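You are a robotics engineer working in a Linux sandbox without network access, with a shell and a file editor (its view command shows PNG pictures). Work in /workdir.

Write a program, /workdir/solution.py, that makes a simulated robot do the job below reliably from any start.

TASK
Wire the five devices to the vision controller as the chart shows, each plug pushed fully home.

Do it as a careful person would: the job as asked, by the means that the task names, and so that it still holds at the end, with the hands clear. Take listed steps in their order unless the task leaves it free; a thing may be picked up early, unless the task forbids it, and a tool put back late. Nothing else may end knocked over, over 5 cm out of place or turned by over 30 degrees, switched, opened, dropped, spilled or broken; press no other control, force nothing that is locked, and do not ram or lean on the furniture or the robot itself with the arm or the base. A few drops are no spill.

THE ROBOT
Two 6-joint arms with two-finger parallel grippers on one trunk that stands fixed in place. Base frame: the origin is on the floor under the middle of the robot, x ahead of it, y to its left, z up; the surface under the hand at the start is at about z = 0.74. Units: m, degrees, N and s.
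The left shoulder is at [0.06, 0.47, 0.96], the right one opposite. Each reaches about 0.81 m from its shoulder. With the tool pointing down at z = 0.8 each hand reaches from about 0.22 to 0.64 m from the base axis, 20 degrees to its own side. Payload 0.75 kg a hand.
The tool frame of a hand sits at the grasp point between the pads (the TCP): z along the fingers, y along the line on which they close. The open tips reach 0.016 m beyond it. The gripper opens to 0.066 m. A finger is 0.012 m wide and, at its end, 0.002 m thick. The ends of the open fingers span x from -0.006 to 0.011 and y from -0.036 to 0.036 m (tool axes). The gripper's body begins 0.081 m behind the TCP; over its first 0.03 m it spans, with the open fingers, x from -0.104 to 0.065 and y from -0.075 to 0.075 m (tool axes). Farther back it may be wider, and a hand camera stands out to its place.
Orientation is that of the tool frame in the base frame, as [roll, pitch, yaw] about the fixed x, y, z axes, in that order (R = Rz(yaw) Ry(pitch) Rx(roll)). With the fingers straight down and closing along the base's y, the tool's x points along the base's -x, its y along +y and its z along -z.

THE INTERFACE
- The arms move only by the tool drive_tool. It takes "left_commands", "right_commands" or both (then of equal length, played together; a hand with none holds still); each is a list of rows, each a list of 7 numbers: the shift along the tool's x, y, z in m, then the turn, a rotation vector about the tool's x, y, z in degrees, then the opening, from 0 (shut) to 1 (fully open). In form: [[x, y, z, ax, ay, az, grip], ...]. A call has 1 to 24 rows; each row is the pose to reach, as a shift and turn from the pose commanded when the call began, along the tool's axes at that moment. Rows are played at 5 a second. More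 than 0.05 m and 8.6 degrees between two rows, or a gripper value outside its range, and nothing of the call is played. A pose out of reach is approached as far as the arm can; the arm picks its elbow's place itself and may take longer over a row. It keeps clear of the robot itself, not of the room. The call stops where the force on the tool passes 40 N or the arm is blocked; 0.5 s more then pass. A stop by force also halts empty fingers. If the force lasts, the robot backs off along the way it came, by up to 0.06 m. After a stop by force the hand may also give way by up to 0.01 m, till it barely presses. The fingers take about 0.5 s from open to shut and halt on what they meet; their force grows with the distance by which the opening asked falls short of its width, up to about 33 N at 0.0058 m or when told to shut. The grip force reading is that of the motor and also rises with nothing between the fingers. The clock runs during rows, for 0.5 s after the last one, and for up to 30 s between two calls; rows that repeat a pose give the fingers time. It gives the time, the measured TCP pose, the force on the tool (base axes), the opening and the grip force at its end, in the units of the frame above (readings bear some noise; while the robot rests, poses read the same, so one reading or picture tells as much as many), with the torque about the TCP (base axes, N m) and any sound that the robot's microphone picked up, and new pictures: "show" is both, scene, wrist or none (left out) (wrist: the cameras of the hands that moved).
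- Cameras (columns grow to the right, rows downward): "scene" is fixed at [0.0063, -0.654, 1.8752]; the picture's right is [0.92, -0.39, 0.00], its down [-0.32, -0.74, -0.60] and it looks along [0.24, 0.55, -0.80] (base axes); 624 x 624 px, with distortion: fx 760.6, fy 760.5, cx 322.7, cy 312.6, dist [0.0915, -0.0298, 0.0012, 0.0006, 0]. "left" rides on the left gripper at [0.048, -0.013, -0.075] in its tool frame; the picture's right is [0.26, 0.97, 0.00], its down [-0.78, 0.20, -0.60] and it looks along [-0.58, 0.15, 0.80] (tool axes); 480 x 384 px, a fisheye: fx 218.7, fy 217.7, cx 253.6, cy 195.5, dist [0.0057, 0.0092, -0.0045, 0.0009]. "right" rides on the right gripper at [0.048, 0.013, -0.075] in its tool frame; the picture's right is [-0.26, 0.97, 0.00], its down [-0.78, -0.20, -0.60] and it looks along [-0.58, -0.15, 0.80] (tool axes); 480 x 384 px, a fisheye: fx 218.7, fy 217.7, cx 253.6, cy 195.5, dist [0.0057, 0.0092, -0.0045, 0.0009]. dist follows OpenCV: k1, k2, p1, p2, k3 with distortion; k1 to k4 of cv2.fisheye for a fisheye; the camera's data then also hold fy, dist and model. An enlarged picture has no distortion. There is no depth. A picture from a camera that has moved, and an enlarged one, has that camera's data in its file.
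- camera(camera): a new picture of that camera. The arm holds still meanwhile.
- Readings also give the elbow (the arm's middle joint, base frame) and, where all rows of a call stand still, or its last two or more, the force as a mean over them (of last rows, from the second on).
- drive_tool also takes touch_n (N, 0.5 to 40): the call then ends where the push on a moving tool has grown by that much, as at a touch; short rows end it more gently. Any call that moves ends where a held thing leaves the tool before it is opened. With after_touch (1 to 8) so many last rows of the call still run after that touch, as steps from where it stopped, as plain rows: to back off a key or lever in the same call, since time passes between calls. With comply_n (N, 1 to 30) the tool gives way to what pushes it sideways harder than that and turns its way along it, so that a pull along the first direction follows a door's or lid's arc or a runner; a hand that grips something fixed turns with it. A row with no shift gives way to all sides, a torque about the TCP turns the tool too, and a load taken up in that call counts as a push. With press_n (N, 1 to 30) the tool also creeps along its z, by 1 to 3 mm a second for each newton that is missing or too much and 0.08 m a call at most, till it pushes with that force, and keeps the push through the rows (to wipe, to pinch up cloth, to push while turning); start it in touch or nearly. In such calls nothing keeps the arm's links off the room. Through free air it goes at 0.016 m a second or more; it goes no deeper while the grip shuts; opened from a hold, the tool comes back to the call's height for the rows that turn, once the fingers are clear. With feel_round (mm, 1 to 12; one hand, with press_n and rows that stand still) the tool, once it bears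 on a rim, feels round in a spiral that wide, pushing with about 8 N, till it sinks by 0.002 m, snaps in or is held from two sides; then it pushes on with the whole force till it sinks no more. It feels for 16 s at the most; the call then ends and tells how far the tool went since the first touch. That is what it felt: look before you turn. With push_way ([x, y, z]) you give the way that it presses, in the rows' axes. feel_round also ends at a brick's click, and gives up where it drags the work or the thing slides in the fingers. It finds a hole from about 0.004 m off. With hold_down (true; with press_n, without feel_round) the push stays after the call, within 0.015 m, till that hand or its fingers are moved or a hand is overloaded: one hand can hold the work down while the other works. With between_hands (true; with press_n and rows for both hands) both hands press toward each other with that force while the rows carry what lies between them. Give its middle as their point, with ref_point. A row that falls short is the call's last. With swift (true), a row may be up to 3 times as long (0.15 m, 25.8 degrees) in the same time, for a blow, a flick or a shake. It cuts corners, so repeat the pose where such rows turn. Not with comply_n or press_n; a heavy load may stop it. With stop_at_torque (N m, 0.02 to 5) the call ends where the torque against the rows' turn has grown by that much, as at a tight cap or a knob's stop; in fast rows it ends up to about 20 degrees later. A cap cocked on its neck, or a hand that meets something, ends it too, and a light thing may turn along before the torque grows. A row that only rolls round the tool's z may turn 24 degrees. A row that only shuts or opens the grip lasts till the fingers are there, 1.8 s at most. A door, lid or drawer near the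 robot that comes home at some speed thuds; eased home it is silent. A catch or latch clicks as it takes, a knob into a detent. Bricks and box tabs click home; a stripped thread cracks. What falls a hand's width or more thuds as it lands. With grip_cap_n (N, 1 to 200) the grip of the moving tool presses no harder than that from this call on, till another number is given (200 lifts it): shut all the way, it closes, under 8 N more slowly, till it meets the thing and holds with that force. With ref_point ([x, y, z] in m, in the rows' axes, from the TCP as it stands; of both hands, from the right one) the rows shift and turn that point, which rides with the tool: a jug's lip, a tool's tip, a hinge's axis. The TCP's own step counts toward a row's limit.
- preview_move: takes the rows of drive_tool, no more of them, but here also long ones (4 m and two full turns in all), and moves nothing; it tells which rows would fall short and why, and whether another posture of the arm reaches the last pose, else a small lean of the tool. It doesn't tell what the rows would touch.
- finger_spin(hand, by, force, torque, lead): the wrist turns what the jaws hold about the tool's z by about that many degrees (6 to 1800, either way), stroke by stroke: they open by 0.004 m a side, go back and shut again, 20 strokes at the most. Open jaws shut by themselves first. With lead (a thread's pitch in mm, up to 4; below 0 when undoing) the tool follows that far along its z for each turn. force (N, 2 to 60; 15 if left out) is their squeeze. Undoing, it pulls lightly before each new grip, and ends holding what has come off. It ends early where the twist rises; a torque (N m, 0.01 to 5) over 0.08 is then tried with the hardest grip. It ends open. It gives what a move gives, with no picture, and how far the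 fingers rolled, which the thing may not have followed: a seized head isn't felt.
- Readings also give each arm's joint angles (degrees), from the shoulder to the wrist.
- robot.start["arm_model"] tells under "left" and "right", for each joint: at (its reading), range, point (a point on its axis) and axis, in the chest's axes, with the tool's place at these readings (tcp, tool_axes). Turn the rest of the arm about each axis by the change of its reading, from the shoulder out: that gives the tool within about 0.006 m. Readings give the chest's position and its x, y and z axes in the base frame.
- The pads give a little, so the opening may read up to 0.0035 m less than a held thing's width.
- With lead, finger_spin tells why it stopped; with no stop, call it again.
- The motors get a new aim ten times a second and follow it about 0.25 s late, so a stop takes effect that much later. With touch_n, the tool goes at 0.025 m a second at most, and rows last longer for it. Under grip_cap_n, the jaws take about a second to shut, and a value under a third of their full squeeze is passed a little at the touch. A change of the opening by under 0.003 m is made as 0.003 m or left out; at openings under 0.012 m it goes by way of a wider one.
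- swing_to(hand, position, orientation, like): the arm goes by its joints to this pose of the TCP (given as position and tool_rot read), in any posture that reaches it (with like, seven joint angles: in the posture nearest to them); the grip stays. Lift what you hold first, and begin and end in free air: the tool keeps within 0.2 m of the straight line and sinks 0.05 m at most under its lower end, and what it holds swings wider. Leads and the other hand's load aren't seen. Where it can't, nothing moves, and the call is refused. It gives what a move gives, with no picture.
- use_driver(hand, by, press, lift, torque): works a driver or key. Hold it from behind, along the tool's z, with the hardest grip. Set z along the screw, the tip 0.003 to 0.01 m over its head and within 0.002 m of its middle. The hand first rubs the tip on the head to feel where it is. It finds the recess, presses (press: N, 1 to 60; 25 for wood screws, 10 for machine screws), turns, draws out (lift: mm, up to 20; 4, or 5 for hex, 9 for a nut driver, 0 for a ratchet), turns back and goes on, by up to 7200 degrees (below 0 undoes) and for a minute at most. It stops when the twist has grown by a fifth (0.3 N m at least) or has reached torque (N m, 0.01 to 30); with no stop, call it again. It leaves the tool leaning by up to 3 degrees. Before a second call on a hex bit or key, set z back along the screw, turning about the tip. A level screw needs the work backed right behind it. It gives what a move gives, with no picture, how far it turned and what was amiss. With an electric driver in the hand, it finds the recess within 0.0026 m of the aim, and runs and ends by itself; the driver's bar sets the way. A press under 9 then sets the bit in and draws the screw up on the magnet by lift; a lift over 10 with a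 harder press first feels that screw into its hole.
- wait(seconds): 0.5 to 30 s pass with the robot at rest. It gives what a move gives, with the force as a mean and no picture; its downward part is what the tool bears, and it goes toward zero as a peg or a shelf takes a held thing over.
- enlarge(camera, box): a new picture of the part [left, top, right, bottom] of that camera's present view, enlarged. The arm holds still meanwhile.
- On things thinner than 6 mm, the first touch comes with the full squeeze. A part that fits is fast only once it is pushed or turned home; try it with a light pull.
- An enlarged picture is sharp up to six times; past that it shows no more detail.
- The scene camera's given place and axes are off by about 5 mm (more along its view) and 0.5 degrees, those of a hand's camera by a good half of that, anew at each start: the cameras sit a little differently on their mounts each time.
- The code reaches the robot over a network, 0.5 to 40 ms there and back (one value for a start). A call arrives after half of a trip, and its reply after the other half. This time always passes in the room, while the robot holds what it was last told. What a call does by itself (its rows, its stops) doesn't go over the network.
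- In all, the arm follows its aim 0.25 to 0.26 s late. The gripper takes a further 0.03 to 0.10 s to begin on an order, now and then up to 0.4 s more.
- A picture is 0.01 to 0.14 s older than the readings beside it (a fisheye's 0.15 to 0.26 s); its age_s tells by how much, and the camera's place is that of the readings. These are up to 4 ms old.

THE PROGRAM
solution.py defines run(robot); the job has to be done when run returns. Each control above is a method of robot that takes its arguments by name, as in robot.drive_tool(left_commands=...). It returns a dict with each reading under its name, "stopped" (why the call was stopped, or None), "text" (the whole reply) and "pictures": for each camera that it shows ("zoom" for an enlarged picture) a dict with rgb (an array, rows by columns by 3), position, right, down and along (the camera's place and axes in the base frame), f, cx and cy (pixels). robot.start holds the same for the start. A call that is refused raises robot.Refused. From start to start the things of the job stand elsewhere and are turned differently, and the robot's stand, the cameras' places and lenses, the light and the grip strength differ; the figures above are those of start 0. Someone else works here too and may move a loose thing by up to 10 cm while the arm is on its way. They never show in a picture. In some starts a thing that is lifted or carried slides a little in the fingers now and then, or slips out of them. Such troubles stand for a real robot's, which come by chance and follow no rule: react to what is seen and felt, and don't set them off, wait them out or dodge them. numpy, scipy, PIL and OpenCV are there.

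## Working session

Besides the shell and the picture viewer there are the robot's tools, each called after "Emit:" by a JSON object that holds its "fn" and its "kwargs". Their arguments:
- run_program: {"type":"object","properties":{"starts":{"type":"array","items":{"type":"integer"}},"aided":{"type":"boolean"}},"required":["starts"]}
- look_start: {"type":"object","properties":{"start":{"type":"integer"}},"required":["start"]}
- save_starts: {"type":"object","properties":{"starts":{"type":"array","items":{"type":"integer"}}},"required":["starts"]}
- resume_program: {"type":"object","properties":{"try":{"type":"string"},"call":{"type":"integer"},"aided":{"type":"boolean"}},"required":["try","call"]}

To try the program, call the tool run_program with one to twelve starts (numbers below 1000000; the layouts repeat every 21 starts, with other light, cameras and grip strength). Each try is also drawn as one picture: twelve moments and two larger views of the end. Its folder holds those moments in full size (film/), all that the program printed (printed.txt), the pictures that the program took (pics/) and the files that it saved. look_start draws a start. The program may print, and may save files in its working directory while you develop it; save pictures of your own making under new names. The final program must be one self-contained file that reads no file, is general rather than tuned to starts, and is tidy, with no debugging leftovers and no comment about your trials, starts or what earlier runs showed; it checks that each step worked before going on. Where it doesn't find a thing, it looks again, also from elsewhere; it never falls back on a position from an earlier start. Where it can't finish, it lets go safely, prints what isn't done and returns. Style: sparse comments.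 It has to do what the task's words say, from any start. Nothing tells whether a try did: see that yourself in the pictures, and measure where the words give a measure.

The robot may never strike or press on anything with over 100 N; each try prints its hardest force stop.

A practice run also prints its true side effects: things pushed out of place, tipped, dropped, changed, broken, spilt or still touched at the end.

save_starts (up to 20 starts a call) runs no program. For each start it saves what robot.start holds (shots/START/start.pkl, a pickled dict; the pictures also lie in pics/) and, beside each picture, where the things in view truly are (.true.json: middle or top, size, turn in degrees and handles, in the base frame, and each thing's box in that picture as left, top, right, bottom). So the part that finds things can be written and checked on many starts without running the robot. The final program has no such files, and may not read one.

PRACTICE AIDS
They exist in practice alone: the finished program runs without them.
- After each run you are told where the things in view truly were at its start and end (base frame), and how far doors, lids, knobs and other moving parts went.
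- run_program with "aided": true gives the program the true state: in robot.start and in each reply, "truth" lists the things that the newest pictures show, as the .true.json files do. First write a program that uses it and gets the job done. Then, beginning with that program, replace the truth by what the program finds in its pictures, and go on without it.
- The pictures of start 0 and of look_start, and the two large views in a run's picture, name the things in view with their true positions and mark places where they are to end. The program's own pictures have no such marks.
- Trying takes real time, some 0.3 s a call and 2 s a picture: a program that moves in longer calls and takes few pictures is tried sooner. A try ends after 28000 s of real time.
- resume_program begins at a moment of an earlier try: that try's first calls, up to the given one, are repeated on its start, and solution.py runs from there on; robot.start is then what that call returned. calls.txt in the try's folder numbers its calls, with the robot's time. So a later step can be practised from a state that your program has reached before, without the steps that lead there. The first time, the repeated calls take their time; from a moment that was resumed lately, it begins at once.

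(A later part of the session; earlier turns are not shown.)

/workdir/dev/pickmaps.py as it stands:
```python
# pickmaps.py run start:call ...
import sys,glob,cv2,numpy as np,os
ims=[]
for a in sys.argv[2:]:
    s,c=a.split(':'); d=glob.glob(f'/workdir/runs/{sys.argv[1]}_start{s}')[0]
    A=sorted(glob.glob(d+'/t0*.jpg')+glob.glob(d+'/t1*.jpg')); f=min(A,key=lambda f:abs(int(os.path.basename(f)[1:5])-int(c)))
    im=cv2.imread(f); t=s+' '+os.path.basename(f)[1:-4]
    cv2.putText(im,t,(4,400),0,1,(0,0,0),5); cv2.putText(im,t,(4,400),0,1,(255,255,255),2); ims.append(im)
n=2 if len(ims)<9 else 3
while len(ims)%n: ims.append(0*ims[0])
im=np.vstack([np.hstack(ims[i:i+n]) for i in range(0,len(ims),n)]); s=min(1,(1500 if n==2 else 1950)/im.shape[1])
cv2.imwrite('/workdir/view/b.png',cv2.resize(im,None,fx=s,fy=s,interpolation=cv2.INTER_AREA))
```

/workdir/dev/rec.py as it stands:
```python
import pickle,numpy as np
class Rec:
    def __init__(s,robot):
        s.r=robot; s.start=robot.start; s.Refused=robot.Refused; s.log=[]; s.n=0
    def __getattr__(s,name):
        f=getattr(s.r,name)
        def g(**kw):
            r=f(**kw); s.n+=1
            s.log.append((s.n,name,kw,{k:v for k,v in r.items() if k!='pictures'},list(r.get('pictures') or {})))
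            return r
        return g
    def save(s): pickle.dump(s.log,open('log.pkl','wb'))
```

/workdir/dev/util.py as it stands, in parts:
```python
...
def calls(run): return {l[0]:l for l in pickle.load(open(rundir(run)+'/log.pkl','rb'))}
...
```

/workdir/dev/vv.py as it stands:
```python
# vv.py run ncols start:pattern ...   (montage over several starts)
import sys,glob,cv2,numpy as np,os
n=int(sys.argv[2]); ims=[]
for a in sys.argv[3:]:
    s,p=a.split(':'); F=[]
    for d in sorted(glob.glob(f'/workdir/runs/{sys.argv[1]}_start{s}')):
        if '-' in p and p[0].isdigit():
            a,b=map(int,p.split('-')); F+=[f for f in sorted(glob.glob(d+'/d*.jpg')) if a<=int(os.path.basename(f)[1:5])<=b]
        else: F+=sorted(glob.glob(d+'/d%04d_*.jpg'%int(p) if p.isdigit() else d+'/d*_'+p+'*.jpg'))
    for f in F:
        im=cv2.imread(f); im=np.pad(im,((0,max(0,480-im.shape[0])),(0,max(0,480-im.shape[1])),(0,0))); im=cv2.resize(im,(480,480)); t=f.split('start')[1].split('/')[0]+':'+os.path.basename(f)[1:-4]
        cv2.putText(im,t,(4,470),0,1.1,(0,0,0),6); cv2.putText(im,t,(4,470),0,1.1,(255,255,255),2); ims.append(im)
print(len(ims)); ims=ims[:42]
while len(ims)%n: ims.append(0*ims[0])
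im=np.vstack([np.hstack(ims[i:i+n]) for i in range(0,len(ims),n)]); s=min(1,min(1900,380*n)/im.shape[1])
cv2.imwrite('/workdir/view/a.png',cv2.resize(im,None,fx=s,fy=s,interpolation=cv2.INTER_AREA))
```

```bash
cd /workdir && cat dev/hook.py; cat dev/util.py; cat dev/full.py; cat dev/res.py; cat dev/brief.py
```

```text
# ---- development hooks
import sys,os,pickle,time
sys.path.insert(0,'/workdir/dev')
from rec import Rec
np.set_printoptions(precision=2,suppress=True,linewidth=200)
U=np.repeat([1000,1/DEG],3)
REC=[None]
def ncall(): return REC[0].n if REC[0] else 0
def fmt(v):
    if isinstance(v,np.ndarray) and v.shape==(4,4): v=untwist(v)*U
    if isinstance(v,np.ndarray): return '['+' '.join('%.1f'%x for x in v.ravel())+']'
    return '%.3g'%v if isinstance(v,(float,np.floating)) else str(v)
def log(*a):
    if REC[0] is None: print(*map(fmt,a)); return
    with open('log.txt','a') as f: print('%d'%ncall(),*map(fmt,a),file=f)
def lie(P):
    return np.r_[P[:3,3]*1000,Rotation.from_matrix(P[:3,:3]).as_euler('xyz',degrees=True)]
def show_table(job,views,ends):
    grid=table_grid((0.15,-0.5),(0.56,0.5),MM,CORD_Z); im=np.zeros(grid.shape,np.uint8)
    for v in views[::-1]:
        ok=(v.read(v.open,grid)>0.9)&((grid[...,1]*v.eye[1]>0)|(im.sum(-1)==0)); im[ok]=v.read(v.pic.rgb,grid)[ok]
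    px=lambda X:np.int32((np.asarray(X)[...,:2]-[0.15,-0.5])*1000)
    for e in ends:
        for F in e.cord[::2]: cv2.circle(im,tuple(map(int,px(F[:3,3]))),1,(0,0,0),-1)
        if e.seen: cv2.polylines(im,[cv2.convexHull(px(place(e.plug,S))) for S in (e.kind.body,e.kind.pin)],True,(255,0,255),1)
        else: cv2.circle(im,tuple(map(int,px(e.plug[:3,3]))),8,(255,0,255),1)
    im=np.ascontiguousarray(im.transpose(1,0,2)[::-1,::-1,::-1])
    cv2.imwrite('t%04d.jpg'%ncall() if REC[0] else '/workdir/view/t.jpg',im,[1,90])
def keep(tag,arm,pic,kind,P):
    if REC[0] is None: return
    with open('k%04d_%s_%s.pkl'%(ncall(),tag,kind.colour),'wb') as f: Pk(f).dump((pic,arm.camera,arm.wood,arm.finger_covers(pic),P))
def show(tag,pic,*items,mask=None):
    if REC[0] is None: return
    im=pic.rgb.copy()
    if mask is not None: im[(mask>0.5)&(np.indices(mask.shape).sum(0)%4==0)]=(255,0,255)
    for k,(T,solids) in enumerate(items):
        for S in solids:
            cv2.polylines(im,[np.int32(hull(pic,T,S)[1]*16)],True,[(255,0,255),(0,255,255),(255,255,0)][k%3],1,cv2.LINE_AA,4)
    cv2.imwrite('d%04d_%s.jpg'%(ncall(),tag),im[::-1,::-1,::-1],[1,92])
def show_plug(arm,pic,kind,P):
    show(kind.colour,pic,(inv(arm.camera)@P,[kind.body,kind.sleeve,kind.pin]),(inv(arm.mount),fingers(arm.width)))
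class Pk(pickle.Pickler):
    def persistent_id(s,o):
        if isinstance(o,Rec): return 'robot'
        if isinstance(o,Kind): return o.colour
        if o is CORD: return 'cord'
        if o is BOOT: return 'boot'
    def reducer_override(s,o):
        if type(o).__name__ in globals() and globals()[type(o).__name__] is type(o) and not isinstance(o,(Rec,Kind)) and hasattr(o,'__dict__') and type(o).__module__==__name__:
            d=o.__dict__
            if isinstance(o,Picture): d={**d,'gray':None}
            return mk,(type(o).__name__,),d
        return NotImplemented
import hookhelp
mk=hookhelp.mk; hookhelp.G=globals()
def checkpoint(obj,tag=''):
    if REC[0] is None: return
    with open('ck%04d.pkl'%ncall(),'wb') as f: Pk(f).dump(obj)
    log('CHECKPOINT',tag)
def restore(robot,path):
    class Up(pickle.Unpickler):
        def persistent_load(s,k): return robot if k=='robot' else CORD if k=='cord' else BOOT if k=='boot' else KINDS[k]
    hookhelp.made.clear(); o=Up(open(path,'rb')).load()
    for p in hookhelp.made:
        if isinstance(p,Picture): p.gray=p.rgb.astype(np.float32).mean(2)
    if robot is not None: robot.n=int(path[-8:-4])
    return o
def record(robot):
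    REC[0]=Rec(robot); return REC[0]
import sys; sys.path.insert(0,'/workdir/dev')
import pickle,time
from sol import *
np.set_printoptions(precision=2,suppress=True,linewidth=200)
U=np.repeat([1000,1/DEG],3)
def overlay(pic,T,solids,col=(255,0,255),im=None,s=1):
    if im is None: im=cv2.resize(pic.rgb,None,fx=s,fy=s,interpolation=cv2.INTER_CUBIC)
    for S in solids:
        uv=hull(pic,T,S)[1]; cv2.polylines(im,[np.int32(((uv+0.5)*s-0.5)*16)],True,col,1,cv2.LINE_AA,4)
    return im
def montage(ims,n,path='/workdir/view/a.png',w=None,rot=True):
    h0=max(i.shape[0] for i in ims); w0=max(i.shape[1] for i in ims)
    ims=[np.pad(i[::-1,::-1] if rot else i,((0,h0-i.shape[0]),(0,w0-i.shape[1]),(0,0))) for i in ims]
    while len(ims)%n: ims.append(0*ims[0])
    im=np.vstack([np.hstack(ims[i:i+n]) for i in range(0,len(ims),n)])
    if w: im=cv2.resize(im,None,fx=w/im.shape[1],fy=w/im.shape[1],interpolation=cv2.INTER_AREA)
    cv2.imwrite(path,im[...,::-1])
def rd_pose(r,h): return frame(Rotation.from_euler('xyz',r[h+'_tool_rot'],degrees=True).as_matrix(),r[h+'_position'])
import json,glob
def load(run,n):
    f=glob.glob(f'/workdir/runs/{run}/pics/{n:03d}_*.png')[0]; d=json.load(open(f[:-3]+'json')); d['rgb']=cv2.imread(f)[...,::-1]
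    return Picture(d)
def rundir(run): return sorted(glob.glob(f'/workdir/runs/{run}*'))[0]
def calls(run): return {l[0]:l for l in pickle.load(open(rundir(run)+'/log.pkl','rb'))}
def picture(run,call):
    d=rundir(run); F=[f for f in sorted(glob.glob(d+'/pics/*.png'),key=lambda f:int(os.path.basename(f).split('_')[0]))]
    ns=[n for n,l in calls(run).items() for _ in l[4]]; f=F[len(F)-len(ns):][ns.index(call)]
    j=json.load(open(f[:-3]+'json')); j['rgb']=cv2.imread(f)[...,::-1]; return Picture(j)
def ckbefore(run,n): return max(c for c in (int(f[-8:-4]) for f in glob.glob(rundir(run)+'/ck*.pkl')) if c<=n)
def at_call(run,n,C=None):
    """job, arm and picture as they were at this enlarge call"""
    job=restore(None,rundir(run)+'/ck%04d.pkl'%ckbefore(run,n)); C=C or calls(run)
    pic=picture(run,n); arm=job.arms[C[n][2]['camera']]; arm.fix=np.eye(4); arm.parked=False
    last=max(m for m in C if m<n and 'left_position' in C[m][3]); arm.note(C[last][3]); arm.reading(pic.pose@inv(arm.rated_mount))
    return job,arm,pic


main=run
def run(robot):
    robot=record(robot); t=time.time()
    try: main(robot)
    finally:
        robot.save(); log('END real',time.time()-t,'cpu',time.process_time())


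def run(robot):
    import glob
    t=time.time(); now=robot.start['time']; found=None
    for line in open('/workdir/dev/resume.txt'):
        d,n=line.split(); d='/workdir/runs/'+d
        for l in open(d+'/calls.txt'):
            p=l.split()
            if p and p[0]==n and abs(float(p[1])-now)<0.16: found=d,int(n)
    robot=record(robot); job=restore(robot,'%s/ck%04d.pkl'%found)
    job.phantoms=getattr(job,'phantoms',[])
    try:
        kind=next(KINDS[c] for c in ORDER if job.free_sockets(KINDS[c]))
        for _ in range(7):
            if job.free_sockets(kind):
                checkpoint(job,kind.colour); job.steps[kind.colour]+=1; job.step(kind)
        log('SEATED',len(job.seated)); show_table(job, job.overlook(0.17), [])
    finally:
        robot.save(); log('END real',time.time()-t,'cpu',time.process_time())
# brief.py run [from [to]] : one line per step
import sys,glob,re
for d in sorted(glob.glob(f'/workdir/runs/{sys.argv[1]}*')):
    a=int(sys.argv[2]) if len(sys.argv)>2 else 0; b=int(sys.argv[3]) if len(sys.argv)>3 else 1e9
    out=d.split('/')[-1]
    for l in open(d+'/log.txt'):
        p=l.split()
        if not p or not p[0].isdigit() or not a<=int(p[0])<=b: continue
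        t=p[1]; l=re.sub(r'(-?\d{2,})\.\d+',r'\1',l.strip()).replace('.0 ',' ').replace('.0]',']').replace(' 0 0 ',' ')
        r=l.split(None,2)[2] if len(p)>2 else ''
        if t in('PLUG','MOVE','NO','END','SEATED'): out+='\n'+l
        elif t in('HEARD','STOP','grip'): out+=' |'+r[:8]
        elif t in('ROLLED','cannot','missed','REFUSED','blocked','lost','felt','gone','rolling','hoist','entered','in'): out+=' |'+t
        elif t=='gap' and (float(p[3])<0.7 or abs(float(p[4][1:]))>1.2): out+=' |gap %s %s'%(p[3],p[4][1:])
    print(out)
```

```bash
cd /workdir && cat > dev/show_calls.py <<'EOF'
# show_calls.py run a b : replies of calls
from util import *
C=calls(sys.argv[1])
for n in range(int(sys.argv[2]),int(sys.argv[3])+1):
    if n not in C: continue
    l=C[n]; r=l[3]
    if 'left_position' in r:
        h='left' if 'left_commands' in l[2] or l[2].get('hand')=='left' else 'right'
        rows=l[2].get(h+'_commands')
        print(n,l[1],h,len(rows) if rows is not None else '',r[h+'_position'],r[h+'_tool_rot'],'F',r[h+'_contact_force'],'w',r[h+'_width'],r[h+'_joint angles'],r.get('stopped'),r.get('heard'))
        if len(sys.argv)>4 and rows is not None: print(np.array(rows)*[1000,1000,1000,1,1,1,1])
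EOF
cd dev && python3 show_calls.py 021_start18 106 112 v
```

```text
106 drive_tool right 3 [0.4885, -0.1687, 0.7606] [168.2, 21.1, 107.7] F [-7.8, -5.5, 4.7] w 0.0167 [44.0, 48.8, 0.0, 75.7, -28.8, 57.3, 130.2] None None
[[ 4.35  1.95  5.17 -0.33  0.14 -0.06  0.25]
 [ 8.7   3.78 10.38 -0.66  0.28 -0.12  0.25]
 [ 8.7   3.78 10.38 -0.66  0.28 -0.12  0.25]]
107 drive_tool right 3 [0.49, -0.1673, 0.7601] [167.9, 20.8, 107.9] F [-5.3, -3.3, 5.1] w 0.0062 [43.9, 48.8, 0.0, 75.6, -28.8, 56.8, 130.0] None None
[[ 0.55 -0.33  1.43  0.    0.    0.    0.  ]
 [ 0.55 -0.33  1.43  0.    0.    0.    0.  ]
 [ 0.55 -0.33  1.43  0.    0.    0.    0.  ]]
108 drive_tool right 4 [0.4823, -0.1715, 0.7881] [168.4, 21.3, 108.3] F [7.7, 7.0, -7.4] w 0.0062 [44.3, 44.6, 0.0, 78.0, -28.3, 59.2, 128.8] None None
[[ -3.51   1.05 -11.37  -0.2    0.07   0.04   0.  ]
 [ -7.1    1.82 -22.67  -0.39   0.15   0.09   0.  ]
 [-10.76   2.29 -33.9   -0.58   0.24   0.13   0.  ]
 [-14.49   2.47 -45.04  -0.77   0.33   0.17   0.  ]]
109 drive_tool right 10 [0.407, -0.1954, 0.788] [167.7, 20.3, 101.3] F [-2.5, -2.2, 3.4] w 0.0026 [48.7, 34.8, 0.0, 97.3, -29.5, 54.0, 144.0] None None
[[ -4.84  10.34 -17.83  -2.1    0.81   0.95   0.  ]
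 [-10.11  20.02 -35.96  -4.21   1.62   1.91   0.  ]
 [ -8.22   1.37 -39.62  -3.7    1.77   3.67   0.  ]
 [ -7.24 -18.1  -42.96  -3.17   1.88   5.42   0.  ]
 [ -7.19 -38.34 -45.93  -2.64   1.97   7.17   0.  ]
 [ -8.1  -59.27 -48.53  -2.1    2.03   8.92   0.  ]
 [ -4.13 -67.76 -31.27  -0.19   0.85   7.96   0.  ]
 [ -0.61 -76.91 -14.24   1.71  -0.33   7.     0.  ]
 [  2.45 -86.69   2.55   3.61  -1.51   6.04   0.  ]
 [  2.45 -86.69   2.55   3.61  -1.51   6.04   0.  ]]
110 drive_tool right 5 [0.405, -0.1975, 0.7625] [168.5, 20.6, 101.8] F [-0.3, -1.3, 0.5] w 0.0022 [48.6, 38.0, 0.0, 97.5, -30.2, 51.5, 145.2] stopped in row 5 (right hand): the force on the tool passed its limit at 213 N (the readings are from after the stop); the commanded pose is now the measured one None
[[ 1.57 -1.58  6.21  0.09 -0.06  0.04  0.  ]
 [ 3.11 -3.25 12.42  0.19 -0.11  0.08  0.  ]
 [ 4.61 -5.03 18.62  0.3  -0.16  0.11  0.  ]
 [ 6.08 -6.9  24.8   0.41 -0.19  0.14  0.  ]
 [ 6.08 -6.9  24.8   0.41 -0.19  0.14  0.  ]]
111 drive_tool right 2 [0.4051, -0.1972, 0.7626] [168.5, 20.5, 101.8] F [-2.3, -2.9, 0.7] w 0.0161 [48.7, 38.0, 0.0, 97.5, -30.2, 51.5, 145.2] None None
[[0.   0.   0.   0.   0.   0.   0.25]
 [0.   0.   0.   0.   0.   0.   0.25]]
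112 drive_tool right 4 [0.3999, -0.1972, 0.8024] [168.5, 20.7, 101.6] F [6.2, 5.0, -4.4] w 0.0158 [49.2, 32.6, 0.0, 98.0, -28.4, 56.2, 143.0] None None
[[ -3.13   0.73 -11.61  -0.05  -0.03   0.07   0.25]
 [ -6.35   1.12 -23.16  -0.08  -0.04   0.13   0.25]
 [ -9.68   1.18 -34.63  -0.09  -0.02   0.18   0.25]
 [-13.11   0.91 -46.03  -0.08   0.01   0.22   0.25]]
```

```bash
cd /workdir && python3 dev/vv.py 021 3 18:103 18:105 18:120 && python3 dev/pickmaps.py 021 18:99 18:118
```

```text
3
```

View /workdir/view/a.png

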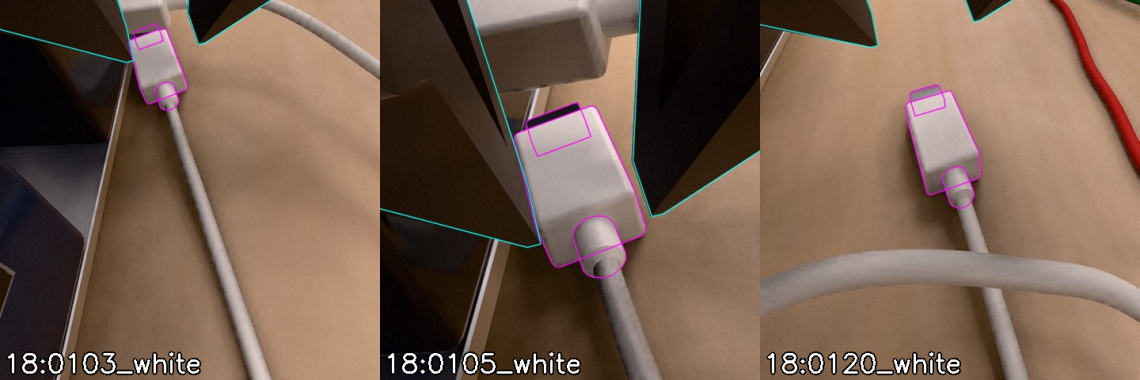

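View /workdir/view/b.png

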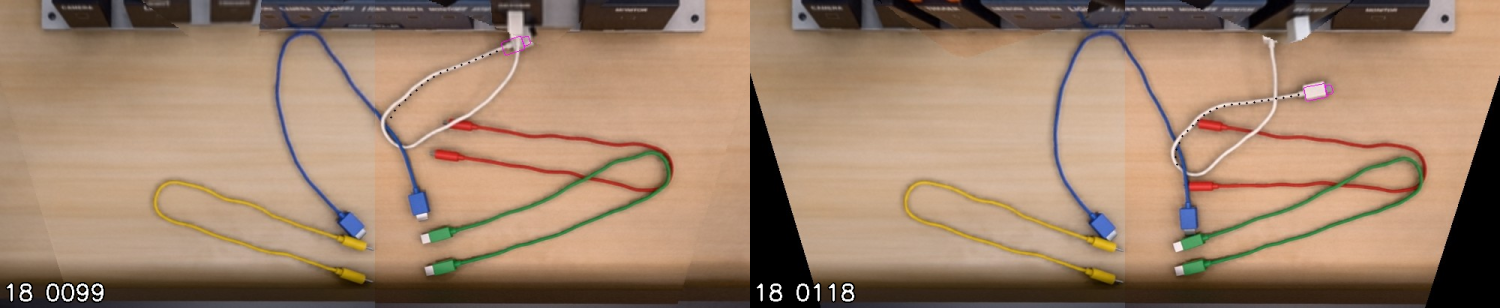

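```bash
cd /workdir && grep -H "STOP" runs/0[12]*/log.txt | sed -E 's/\(the readings.*//; s/runs\///; s/\/log.txt//' | cut -c1-200 | tail -70
```

```text
014_start1:229 STOP left None [('left hand out of reach, approached as far as the arm can', "row 20 (row 20: the arm would meet the robot's body; short by 0.022 m and 3.0 degrees)")]
014_start1:323 STOP left stopped in row 2 (left hand): the force on the tool passed its limit at 40 N 
014_start1:324 STOP left stopped in row 9 (left hand): the force on the tool passed its limit at 40 N 
014_start1:414 STOP left stopped in row 2 (left hand): the force on the tool passed its limit at 40 N 
017_start0:232 STOP right stopped in row 4 (right hand): the force on the tool passed its limit at 40 N 
017_start0:407 STOP right stopped in row 4 (right hand): the held thing left the tool; the commanded pose is now the measured one []
017_start1:443 STOP right stopped in row 1 (right hand): the force on the tool passed its limit at 40 N 
017_start4:361 STOP left stopped in row 2 (left hand): the force on the tool passed its limit at 40 N 
017_start7:269 STOP right stopped in row 6 (right hand): the force on the tool passed its limit at 40 N 
017_start8:691 STOP left stopped in row 1 (left hand): the force on the tool passed its limit at 40 N 
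018_start0:441 STOP left None [('left hand out of reach, approached as far as the arm can', "row 1 (row 1: the arm would meet the robot's body; short by 0.005 m and 1.0 degrees)")]
018_start0:442 STOP left None [('left hand out of reach, approached as far as the arm can', "row 1 (row 1: the arm would meet the robot's body; short by 0.007 m and 1.0 degrees)")]
018_start0:464 STOP left None [('left hand out of reach, approached as far as the arm can', "row 2 (row 2: the arm would meet the robot's body; short by 0.01 m and 1.0 degrees)")]
018_start0:465 STOP left None [('left hand out of reach, approached as far as the arm can', "row 1 (row 1: the arm would meet the robot's body; short by 0.006 m and 1.0 degrees)")]
018_start10:391 STOP left stopped in row 2 (left hand): the held thing left the tool; the commanded pose is now the measured one []
018_start10:411 STOP left stopped in row 24 (left hand): the force on the tool passed its limit at 40 N 
018_start10:440 STOP left stopped in row 2 (left hand): the force on the tool passed its limit at 40 N 
018_start11:235 STOP right stopped in row 2 (right hand): the force on the tool passed its limit at 40 N 
018_start7:204 STOP left stopped in row 6 (left hand): the held thing left the tool; the commanded pose is now the measured one []
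018_start7:541 STOP right stopped in row 1 (right hand): the force on the tool passed its limit at 40 N 
018_start9:476 STOP left stopped in row 4 (left hand): the held thing left the tool; the commanded pose is now the measured one []
018_start9:749 STOP left stopped in row 2 (left hand): the force on the tool passed its limit at 46 N 
021_start11:94 STOP left stopped in row 5 (left hand): the held thing left the tool; the commanded pose is now the measured one []
021_start11:302 STOP right stopped in row 1 (right hand): the held thing left the tool; the commanded pose is now the measured one []
021_start15:341 STOP left stopped in row 24 (left hand): the held thing left the tool; the commanded pose is now the measured one []
021_start16:458 STOP right stopped in row 3 (right hand): the force on the tool passed its limit at 40 N 
021_start16:470 STOP right stopped in row 2 (right hand): the force on the tool passed its limit at 40 N 
021_start16:537 STOP right stopped in row 5 (right hand): the held thing left the tool; the commanded pose is now the measured one []
021_start16:661 STOP left stopped in row 6 (left hand): the force on the tool passed its limit at 40 N 
021_start17:383 STOP right stopped in row 4 (right hand): the force on the tool passed its limit at 40 N 
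021_start18:110 STOP right stopped in row 5 (right hand): the force on the tool passed its limit at 213 N 
021_start7:134 STOP right stopped in row 4 (right hand): the held thing left the tool; the commanded pose is now the measured one []
021_start8:48 STOP left stopped in row 5 (left hand): the held thing left the tool; the commanded pose is now the measured one []
021_start8:429 STOP right stopped in row 14 (right hand): the held thing left the tool; the commanded pose is now the measured one []
```

```bash
cd /workdir && python3 dev/brief.py 021_start16; python3 dev/brief.py 021_start17
```

```text
021_start16
40 MOVE white left -0.195 [447 36 -110] (0.016, 0) [20 10] to [300 -45 -155] |17
56 PLUG white right -0.195 [302 -52 -140] (0.016, 0) [25 0 -0] |17 |snap |felt
88 MOVE white right -0.066 [511 -44 -60] (0.038, 0.0) [10 20] to [300 -150 176] |6.1
105 PLUG white right -0.066 [314 -26 130] (0.016, 0) [30 0 -0] |16 |missed |felt |snap
150 PLUG red right 0.022 [434 -196 120] (0.021, 0) [30 0 15] |blocked
156 PLUG red right 0.022 [434 -196 120] (0.016, 0.004) [30 0 15] |blocked
162 PLUG red right 0.022 [434 -196 120] (0.021, 0) [30 0 15] |blocked
168 PLUG red right 0.022 [434 -196 120] (0.016, 0.004) [30 0 15] |blocked
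174 PLUG red right 0.022 [434 -197 120] (0.021, 0) [30 0 15] |blocked
180 PLUG red right 0.022 [434 -197 120] (0.016, 0.004) [30 0 15] |blocked
186 MOVE red right 0.28 [389 -209 120] (0.016, 0.004) [10 0] to [270 -30 -168] |11
202 PLUG red right 0.022 [434 -179 90] (0.016, 0) [30 0 15] |blocked
208 PLUG red right 0.022 [435 -180 90] (0.016, 0) [30 0 15] |blocked
214 MOVE blue left -0.11 [338 16 -80] (0.016, 0) [20 0] to [345 -90 -61] |20
229 PLUG blue right -0.11 [330 -79 -100] (0.016, 0) [25 0 -0] |20 |felt |snap
260 PLUG blue right -0.33 [297 3.3 -70] (0.016, 0) [20 0 -0] |20
277 PLUG blue right -0.33 [386 -58 -30] (0.021, 0) [20 0 -0] |20 |snap
311 PLUG yellow right -0.022 [180 68 170] (0.021, 0) [30 0 -0] |cannot
325 PLUG yellow right -0.022 [180 68 170] (0.021, 0) [30 0 -0] |cannot
339 MOVE yellow left -0.022 [180 68 170] (0.023, 0.004) [30 0] to [300 -75 -123] |cannot
353 MOVE yellow left -0.022 [181 68 170] (0.04, 0.0) [20 0] to [300 -75 -123] |0
374 MOVE yellow left -0.022 [234 62 173] cord 0.015 [10 0] to [318 -51 -153] |3.1
394 MOVE yellow left -0.022 [221 -104 -139] cord 0.015 [30 0] to [301 -51 -92] |3.4
411 PLUG yellow right -0.022 [230 -160 -110] (0.016, 0) [30 -10 -0] |11 |felt |entered |gap 0.98 -4.6 |right st |gap 0.999 -4.9 |right st |gap 0.978 -5.2 |gap 0.986 -5.8 |in |gap 0.988 -5.7 |snap
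506 MOVE yellow right 0.188 [237 -219 -130] (0.016, 0.004) [0 -10] to [285 90 63] |11
527 MOVE green right 0.375 [411 -58 90] (0.009, 0.004) [10 0] to [345 60 121] |14 |right st
545 MOVE green right 0.375 [411 -44 100] (0.016, 0) [30 0] to [390 90 102] |14
560 PLUG green left 0.375 [392 82 110] (0.016, 0) [20 0 0] |13 |snap
591 MOVE green right 0.066 [480 -123 40] (0.016, 0) [20 0] to [300 45 165] |14
608 PLUG green left 0.066 [351 32 170] (0.016, 0) [20 0 0] |blocked
616 MOVE green left 0.066 [351 32 170] (0.009, 0.004) [10 0] to [315 90 -175] |13
633 PLUG green left 0.066 [335 63 160] (0.016, 0.004) [20 0 0] |14 |snap |left sto
667 MOVE red right 0.022 [426 -178 -20] (0.04, 0.0) [10 0] to [300 -75 -85] |5.9
683 PLUG red left 0.022 [300 -76 -90] (0.016, 0) [30 0 0] |11 |snap
712 MOVE red left 0.28 [436 -32 -63] cord 0.035 [20 0] to [359 156 -145] |blocked
720 MOVE red left 0.28 [434 -22 95] cord 0.045 [-20 0] to [346 163 19] |gone
728 MOVE red left 0.28 [471 -67 -40] (0.021, 0) [30 0] to [330 90 -116] |blocked
734 MOVE red left 0.28 [471 -67 -40] (0.023, 0.004) [30 0] to [330 90 -116] |blocked
740 MOVE red left 0.28 [434 -29 -70] cord 0.015 [20 0] to [353 137 -140] |blocked
748 MOVE red left 0.28 [471 -67 -40] (0.04, 0.0) [20 0] to [330 90 -116] |blocked
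754 MOVE red left 0.28 [471 -67 -40] (0.021, 0) [30 0] to [330 90 -116] |blocked
760 MOVE red left 0.28 [434 -29 -70] cord 0.015 [20 0] to [353 137 -140] |blocked
768 MOVE red left 0.28 [471 -67 -40] (0.023, 0.004) [30 0] to [330 90 -116] |blocked
774 MOVE red left 0.28 [471 -67 -40] (0.04, 0.0) [20 0] to [330 90 -116] |blocked
780 MOVE red left 0.28 [471 -67 -40] (0.011, 0) [30 0] to [330 90 -116] |blocked
786 MOVE red left 0.28 [432 -19 91] cord 0.025 [-20 0] to [335 140 17] |gone
794 MOVE red left 0.28 [434 -29 -69] cord 0.015 [20 0] to [353 137 -139] |blocked
802 MOVE red left 0.28 [440 8.7 -122] cord 0.055 [10 10] to [376 158 -179] |blocked
810 MOVE red left 0.28 [470 -66 -40] (0.009, 0.004) [30 0] to [330 90 -115] |blocked
816 MOVE red left 0.28 [470 -66 -40] (0.04, 0.0) [20 0] to [330 90 -115] |blocked
822 MOVE red left 0.28 [470 -66 -40] (0.021, 0) [30 0] to [330 90 -115] |blocked
828 MOVE red left 0.28 [436 1 -112] cord 0.045 [10 10] to [370 154 -170] |gone
836 PLUG yellow left 0.188 [422 99 30] (0.016, 0) [25 0 0] |11 |snap |gap 0.97 -1.8
932 SEATED 9 {'green': 0, 'red': 18, 'yellow': 0, 'white': 0, 'blue': 0}
934 END real 3.74e+03 cpu 488
021_start17
40 PLUG white right -0.195 [363 -0.4 -80] (0.016, 0) [15 10 -0] |17 |snap
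69 MOVE white right -0.066 [475 -89 -92] tow 0.085 [0 0] to [330 -105 -37] |2.5
85 PLUG white right -0.066 [446 -159 -20] (0.021, 0) [30 0 -0] |blocked
91 PLUG white right -0.066 [444 -159 -20] (0.021, 0) [30 0 -0] |blocked
97 MOVE white right -0.066 [446 -160 -20] (0.023, 0.004) [10 0] to [420 -225 -56] |blocked
103 MOVE white right -0.066 [445 -159 -20] (0.038, 0.0) [10 0] to [420 -225 -56] |blocked
109 PLUG white right -0.066 [446 -159 -20] (0.016, 0) [30 0 -0] |blocked
115 MOVE white right -0.066 [372 -126 -33] cord 0.045 [10 0] to [371 -158 -63] |2.5
132 MOVE white right -0.066 [396 -179 7.9] cord 0.025 [10 0] to [277 -253 -38] |blocked
140 MOVE white right -0.066 [367 -173 -40] cord 0.055 [10 0] to [274 -262 -84] |2
157 MOVE red right 0.28 [449 -116 110] (0.023, 0.004) [10 0] to [375 75 101] |blocked
163 MOVE red right 0.022 [485 -115 110] (0.016, 0) [0 -20] to [300 60 150] |11
182 PLUG red left 0.28 [301 57 140] (0.016, 0) [25 0 0] |11 |snap |gap 0.762 -1.4
230 MOVE red right 0.022 [445 -35 60] (0.016, 0.004) [10 0] to [300 75 38] |11
248 PLUG red left 0.022 [295 86 70] (0.016, 0) [25 0 0] |11 |snap
276 PLUG blue right -0.33 [215 -47 -160] (0.016, 0) [20 0 -0] |20 |snap |felt
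306 MOVE blue right -0.11 [258 -92 160] (0.023, 0.004) [10 0] to [300 -15 133] |11 |ROLLED
321 PLUG blue right -0.11 [290 -21 140] (0.016, 0) [30 0 -0] |20 |snap
354 MOVE yellow right -0.022 [226 -8.9 145] cord 0.025 [20 0] to [319 -70 144] |3
374 PLUG yellow right -0.022 [177 -2.1 160] (0.021, 0) [40 0 -0] |11 |right st |missed |missed |missed |missed
435 PLUG yellow right -0.022 [251 27 130] (0.016, 0) [30 0 -0] |11
454 PLUG yellow right -0.022 [288 -9.9 120] (0.016, 0) [30 0 -0] |11 |felt |entered |gap 0.997 -5.3 |snap
503 PLUG yellow left 0.188 [211 -55 160] (0.016, 0) [15 10 0] |11 |snap
534 MOVE green right 0.375 [217 -83 130] (0.016, 0.004) [10 10] to [300 90 76]
546 MOVE green right 0.375 [213 -87 140] (0.011, 0) [30 0] to [315 90 81] |blocked
554 MOVE green right 0.375 [213 -88 140] (0.023, 0.004) [20 0] to [315 90 81]
566 MOVE green right 0.375 [213 -87 140] (0.038, 0.0) [20 0] to [315 90 81] |6
581 PLUG green left 0.066 [315 83 90] (0.016, 0) [25 0 0] |13 |snap
613 PLUG green left 0.375 [214 -63 170] (0.016, 0) [20 10 0] |14 |snap
646 PLUG white right -0.066 [337 -202 -80] (0.016, 0) [30 0 -0] |10 |ROLLED |rolling
661 PLUG white right -0.066 [256 -246 -100] (0.016, 0) [30 -10 -0] |gone
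669 PLUG white right -0.066 [256 -247 -100] (0.016, 0.004) [25 0 -0] |11 |ROLLED |rolling
684 PLUG white right -0.066 [294 -261 -70] (0.016, 0) [30 0 -0] |10 |ROLLED |rolling
699 PLUG white right -0.066 [288 -241 -60] (0.016, 0) [25 -10 -0] |11 |ROLLED |rolling
714 MOVE white right -0.066 [277 -253 -60] (0.016, 0.004) [0 0] to [300 -315 -42] |11 |ROLLED |rolling
729 PLUG white right -0.066 [288 -268 -50] (0.016, 0) [20 -10 -0] |11 |ROLLED |rolling
744 MOVE white right -0.066 [278 -265 -60] (0.016, 0) [0 0] to [300 -315 -44] |10 |ROLLED |rolling
759 PLUG white right -0.066 [294 -314 -60] (0.016, 0) [20 0 -0] |11 |ROLLED |rolling |gap 0.652 -0.8
802 SEATED 9 {'green': 0, 'red': 0, 'yellow': 0, 'white': 18, 'blue': 0}
804 END real 2.92e+03 cpu 251
```

```bash
cd /workdir && python3 dev/tv.py 021_start16 2 40 88 105 150 186 202 667 712 728 810; python3 dev/vv.py 021 5 16:154 16:160 16:206 16:732 16:738 16:752 16:784 16:814 16:744 16:716; cat dev/tv.py dev/vv.py
```

```text
2
# montage of table maps: tv.py run ncols call...
import sys,glob,cv2,numpy as np,os
d=sorted(glob.glob(f'/workdir/runs/{sys.argv[1]}*'))[0]; n=int(sys.argv[2]); F=[]
A=sorted(glob.glob(d+'/t0*.jpg')+glob.glob(d+'/t1*.jpg'))
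for p in sys.argv[3:]:
    a,b=map(int,p.split('-')) if '-' in p else (int(p),int(p))
    F+=[f for f in A if a<=int(os.path.basename(f)[1:5])<=b]
ims=[]
for f in F[:24]:
    im=cv2.imread(f); cv2.putText(im,os.path.basename(f)[1:-4],(4,400),0,1,(0,0,0),5); cv2.putText(im,os.path.basename(f)[1:-4],(4,400),0,1,(255,255,255),2); ims.append(im)
while len(ims)%n: ims.append(0*ims[0])
im=np.vstack([np.hstack(ims[i:i+n]) for i in range(0,len(ims),n)]); s=min(1,1800/im.shape[1])
cv2.imwrite('/workdir/view/b.png',cv2.resize(im,None,fx=s,fy=s,interpolation=cv2.INTER_AREA))
# vv.py run ncols start:pattern ...   (montage over several starts)
import sys,glob,cv2,numpy as np,os
n=int(sys.argv[2]); ims=[]
for a in sys.argv[3:]:
    s,p=a.split(':'); F=[]
    for d in sorted(glob.glob(f'/workdir/runs/{sys.argv[1]}_start{s}')):
        if '-' in p and p[0].isdigit():
            a,b=map(int,p.split('-')); F+=[f for f in sorted(glob.glob(d+'/d*.jpg')) if a<=int(os.path.basename(f)[1:5])<=b]
        else: F+=sorted(glob.glob(d+'/d%04d_*.jpg'%int(p) if p.isdigit() else d+'/d*_'+p+'*.jpg'))
    for f in F:
        im=cv2.imread(f); im=np.pad(im,((0,max(0,480-im.shape[0])),(0,max(0,480-im.shape[1])),(0,0))); im=cv2.resize(im,(480,480)); t=f.split('start')[1].split('/')[0]+':'+os.path.basename(f)[1:-4]
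        cv2.putText(im,t,(4,470),0,1.1,(0,0,0),6); cv2.putText(im,t,(4,470),0,1.1,(255,255,255),2); ims.append(im)
print(len(ims)); ims=ims[:42]
while len(ims)%n: ims.append(0*ims[0])
im=np.vstack([np.hstack(ims[i:i+n]) for i in range(0,len(ims),n)]); s=min(1,min(1900,380*n)/im.shape[1])
cv2.imwrite('/workdir/view/a.png',cv2.resize(im,None,fx=s,fy=s,interpolation=cv2.INTER_AREA))
```

View /workdir/view/b.png

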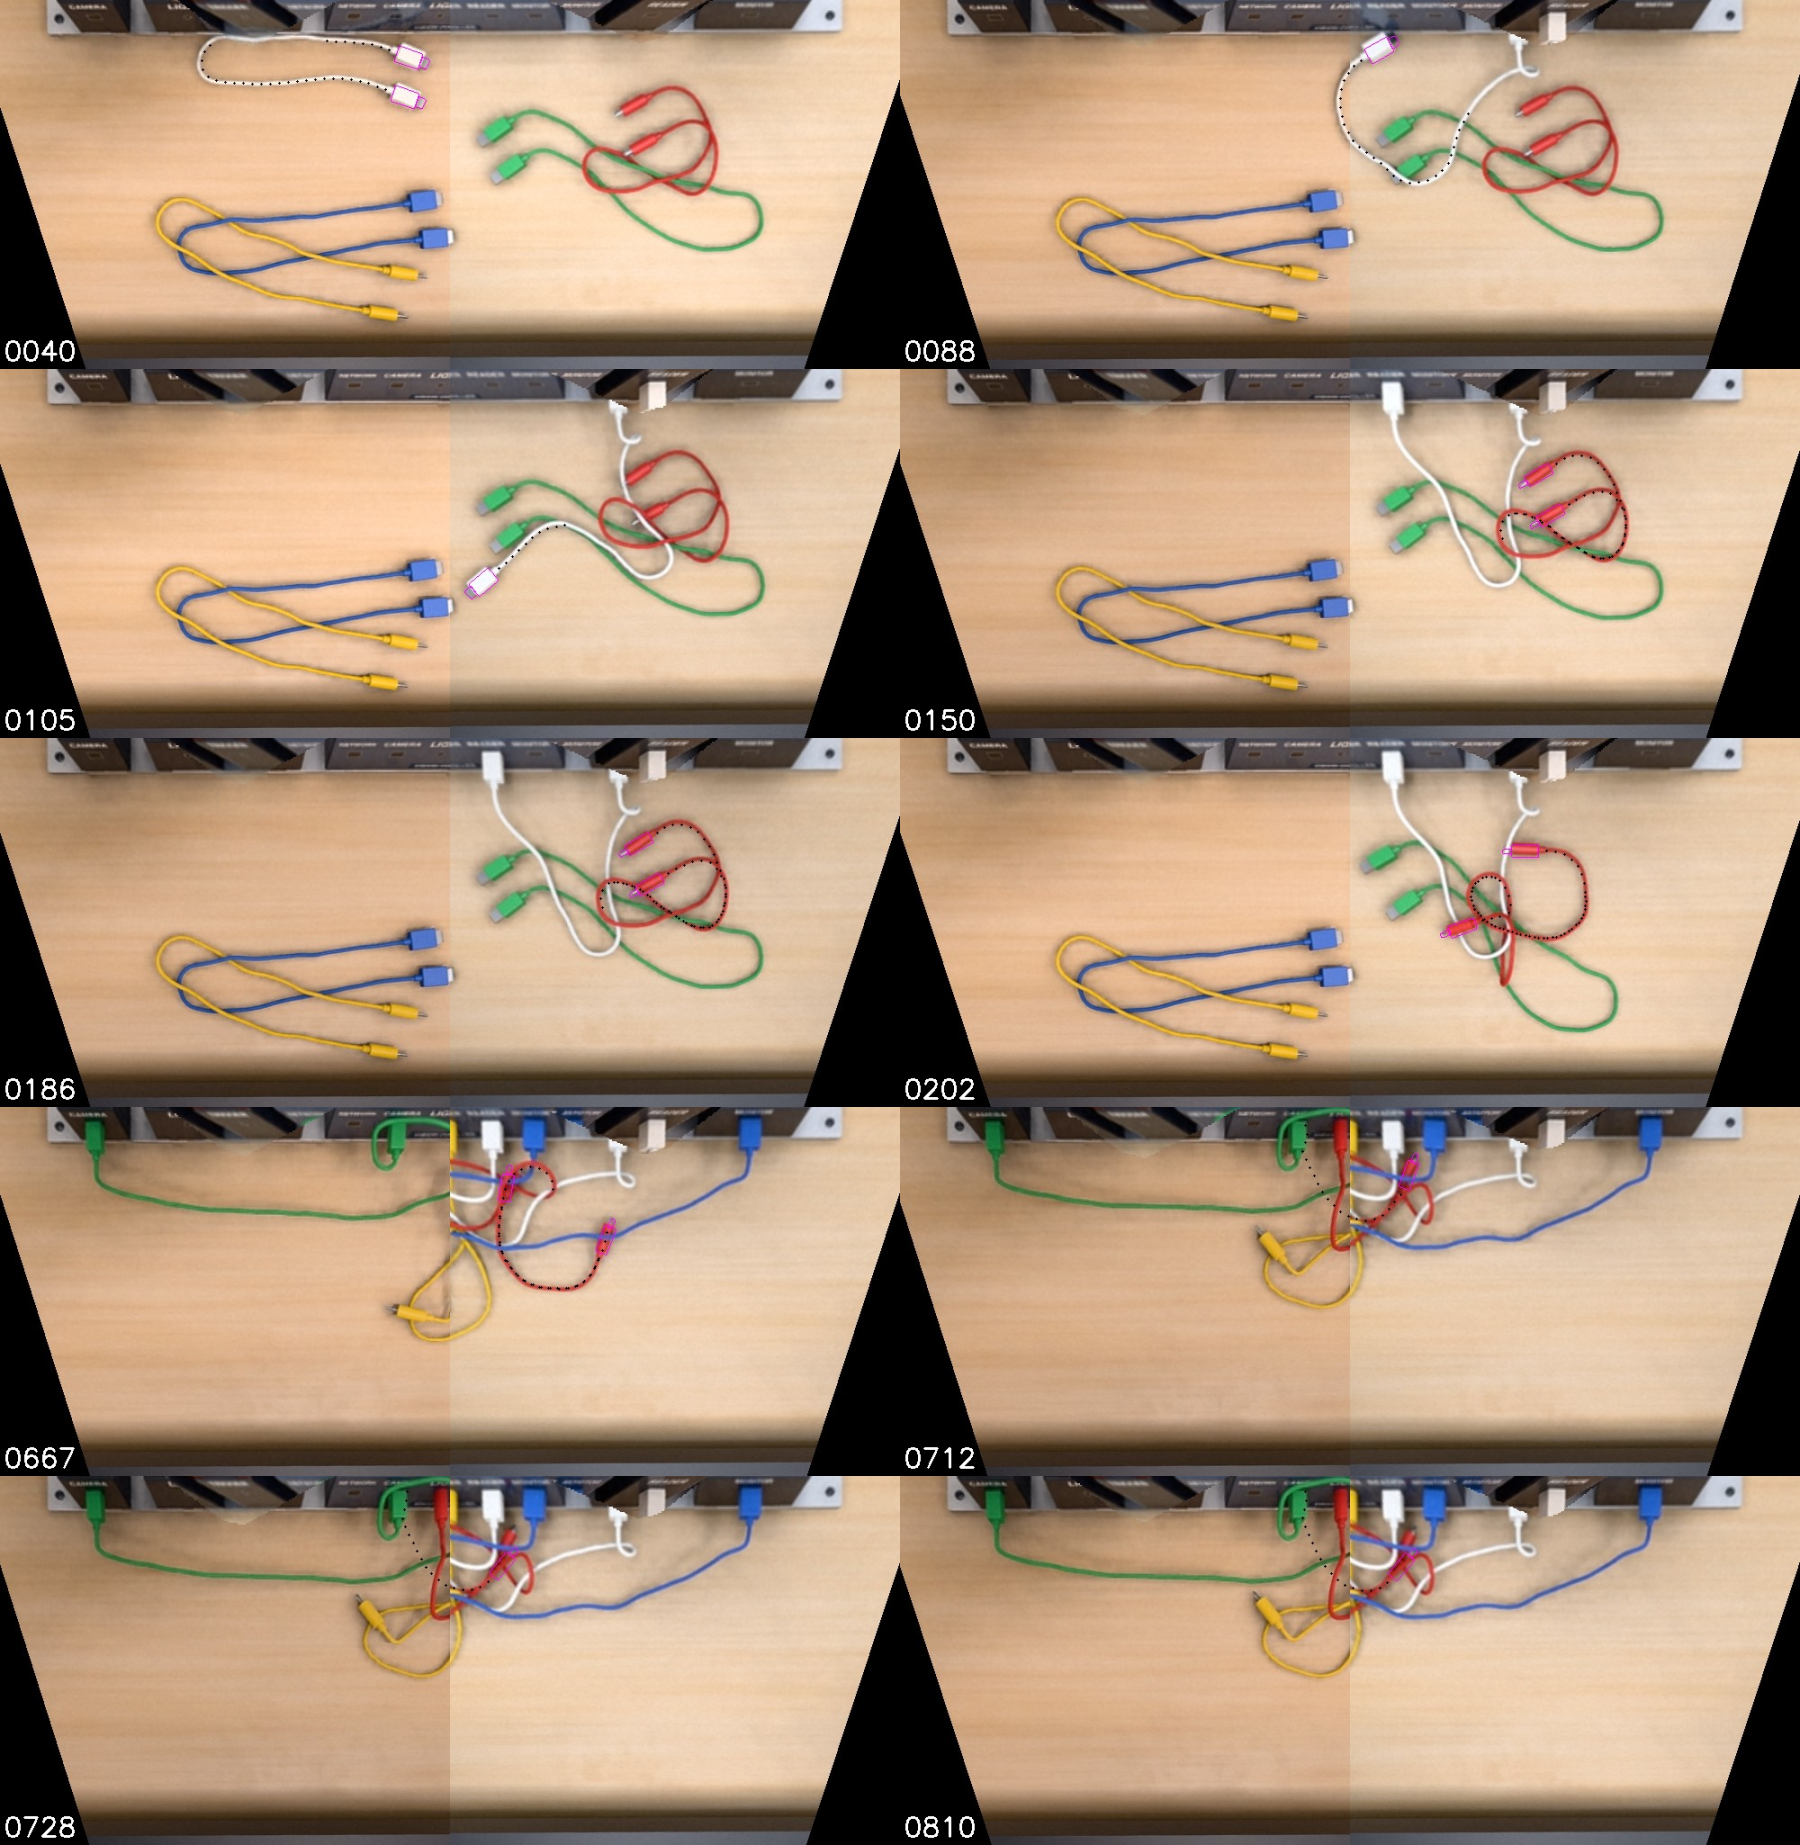

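```bash
cd /workdir && ls runs/021_start16/ | grep -E "^d0(1[5-9]|2[01]|7|8)" | tr '\n' ' '; awk '$1>=150 && $1<=165' runs/021_start16/log.txt | cut -c1-200;  awk '$1>=726 && $1<=756' runs/021_start16/log.txt | grep -v option | cut -c1-200
```

```text
d0152_blocked.jpg d0152_red.jpg d0158_blocked.jpg d0158_red.jpg d0164_blocked.jpg d0164_red.jpg d0170_blocked.jpg d0170_red.jpg d0176_blocked.jpg d0176_red.jpg d0182_blocked.jpg d0182_red.jpg d0188_red.jpg d0190_red.jpg d0204_blocked.jpg d0204_red.jpg d0210_blocked.jpg d0210_red.jpg d0216_blue.jpg d0218_blue.jpg d0708_red.jpg d0716_cord.jpg d0724_nocord.jpg d0730_blocked.jpg d0730_red.jpg d0736_blocked.jpg d0736_red.jpg d0744_cord.jpg d0750_blocked.jpg d0750_red.jpg d0756_blocked.jpg d0756_red.jpg d0764_cord.jpg d0770_blocked.jpg d0770_red.jpg d0776_blocked.jpg d0776_red.jpg d0782_blocked.jpg d0782_red.jpg d0790_nocord.jpg d0798_cord.jpg d0806_cord.jpg d0812_blocked.jpg d0812_red.jpg d0818_blocked.jpg d0818_red.jpg d0824_blocked.jpg d0824_red.jpg d0832_nocord.jpg d0838_yellow.jpg d0840_yellow.jpg d0845_yellow.jpg d0847_yellow.jpg d0849_yellow.jpg d0858_yellow.jpg d0862_blue.jpg d0872_blue.jpg d0874_white.jpg d0876_blue.jpg d0886_blue.jpg d0888_white.jpg d0898_white.jpg 150 ends red 0.87 0.84 (True, '[389.5 -209.7 120.0]', 60) (True, '[434.5 -196.7 120.0]', 60)
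150 errands (0.022, 0.0) (0.28, 4.7) 2.0p 1.6p 5.5p
150 PLUG red right 0.022 [434.5 -196.7 120.0] (0.021, 0) [30.0 0.0 15.0]
152 lying [0.97] 0.97 [429.7 -201.5 741.9 2.6 -0.4 125.9]
152 hindrance 0.021 0.168
152 hindrance 0.016 0.197
152 hindrance 0.021 0.168
152 blocked
152 CHECKPOINT red
156 ends red 0.88 0.84 (True, '[389.5 -209.5 120.0]', 60) (True, '[434.5 -196.5 120.0]', 60)
156 errands (0.022, 0.0) (0.28, 4.7) 5.5p 7.0p 6.6p
156 PLUG red right 0.022 [434.5 -196.5 120.0] (0.016, 0.004) [30.0 0.0 15.0]
158 lying [0.97] 0.967 [429.6 -201.3 741.6 1.5 -1.1 126.0]
158 hindrance 0.016 0.175
158 hindrance 0.016 0.175
158 hindrance 0.021 0.131
158 blocked
158 CHECKPOINT red
162 ends red 0.87 0.85 (True, '[389.5 -209.8 120.0]', 60) (True, '[434.5 -196.8 120.0]', 60)
162 option right 0.022 5.67 8.76 0.011 0
162 errands (0.022, 0.0) (0.28, 4.7) 7.0p 6.6p 10.5p
162 PLUG red right 0.022 [434.5 -196.8 120.0] (0.021, 0) [30.0 0.0 15.0]
164 lying [0.97] 0.965 [429.6 -201.4 742.0 -2.2 -0.5 126.0]
164 hindrance 0.021 0.162
164 hindrance 0.016 0.201
164 hindrance 0.021 0.162
164 blocked
164 CHECKPOINT red
728 ends red 0.65 (True, '[471.5 -67.8 -40.0]', 36)
728 errands (0.28, 0.0) 18.3r
728 MOVE red left 0.28 [471.5 -67.8 -40.0] (0.021, 0) [30.0 0.0] to [330.0 90.0 -116.3]
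730 lying [0.66, 0.66] 0.678 [496.4 -69.9 745.5 -1.0 -0.1 -28.6]
730 hindrance 0.021 0.489
730 hindrance 0.016 0.5
730 hindrance 0.021 0.489
730 blocked
730 CHECKPOINT red
734 ends red 0.64 (True, '[471.5 -67.9 -40.0]', 36)
734 errands (0.28, 0.0) 20.4r
734 MOVE red left 0.28 [471.5 -67.9 -40.0] (0.023, 0.004) [30.0 0.0] to [330.0 90.0 -116.3]
736 lying [0.66, 0.66] 0.675 [495.5 -68.9 746.1 0.1 0.7 -28.2]
736 hindrance 0.023 0.51
736 hindrance 0.016 0.483
736 hindrance 0.021 0.561
736 blocked
736 CHECKPOINT red
740 ends red 0.64 (True, '[471.5 -67.8 -40.0]', 36)
740 errands (0.28, 0.0) 21.9r 21.5r 21.3r
740 MOVE red left 0.28 [434.8 -29.3 -70.9] cord 0.015 [20.0 0.0] to [353.6 137.7 -140.7]
744 cord 0.543 [0.0 -8.0 20.0 0.0 0.0 15.0]
744 hindrance 0 0.357
744 blocked
744 hindrance 0 0.357
744 CHECKPOINT red
748 ends red 0.63 (True, '[471.5 -67.9 -40.0]', 36)
748 errands (0.28, 0.0) 22.2r
748 MOVE red left 0.28 [471.5 -67.9 -40.0] (0.04, 0.0) [20.0 0.0] to [330.0 90.0 -116.4]
750 lying [0.62, 0.63] 0.633 [497.2 -70.1 746.3 -0.1 -1.1 -28.2]
750 hindrance 0.04 0.391
750 blocked
750 CHECKPOINT red
754 ends red 0.65 (True, '[471.5 -67.9 -40.0]', 36)
754 errands (0.28, 0.0) 24.8r
754 MOVE red left 0.28 [471.5 -67.9 -40.0] (0.021, 0) [30.0 0.0] to [330.0 90.0 -116.7]
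756 lying [0.65, 0.65] 0.65 [496.1 -69.5 746.1 -0.2 -1.1 -28.4]
756 hindrance 0.021 0.467
756 hindrance 0.016 0.535
756 hindrance 0.021 0.467
756 blocked
756 CHECKPOINT red
```

```bash
cd /workdir && python3 dev/vv.py 021 4 16:152 16:204 16:730 16:744 17:87 17:99; python3 dev/tv.py 021_start17 2 40 69 85 115 132 157 646 661 714 759
```

```text
11
```

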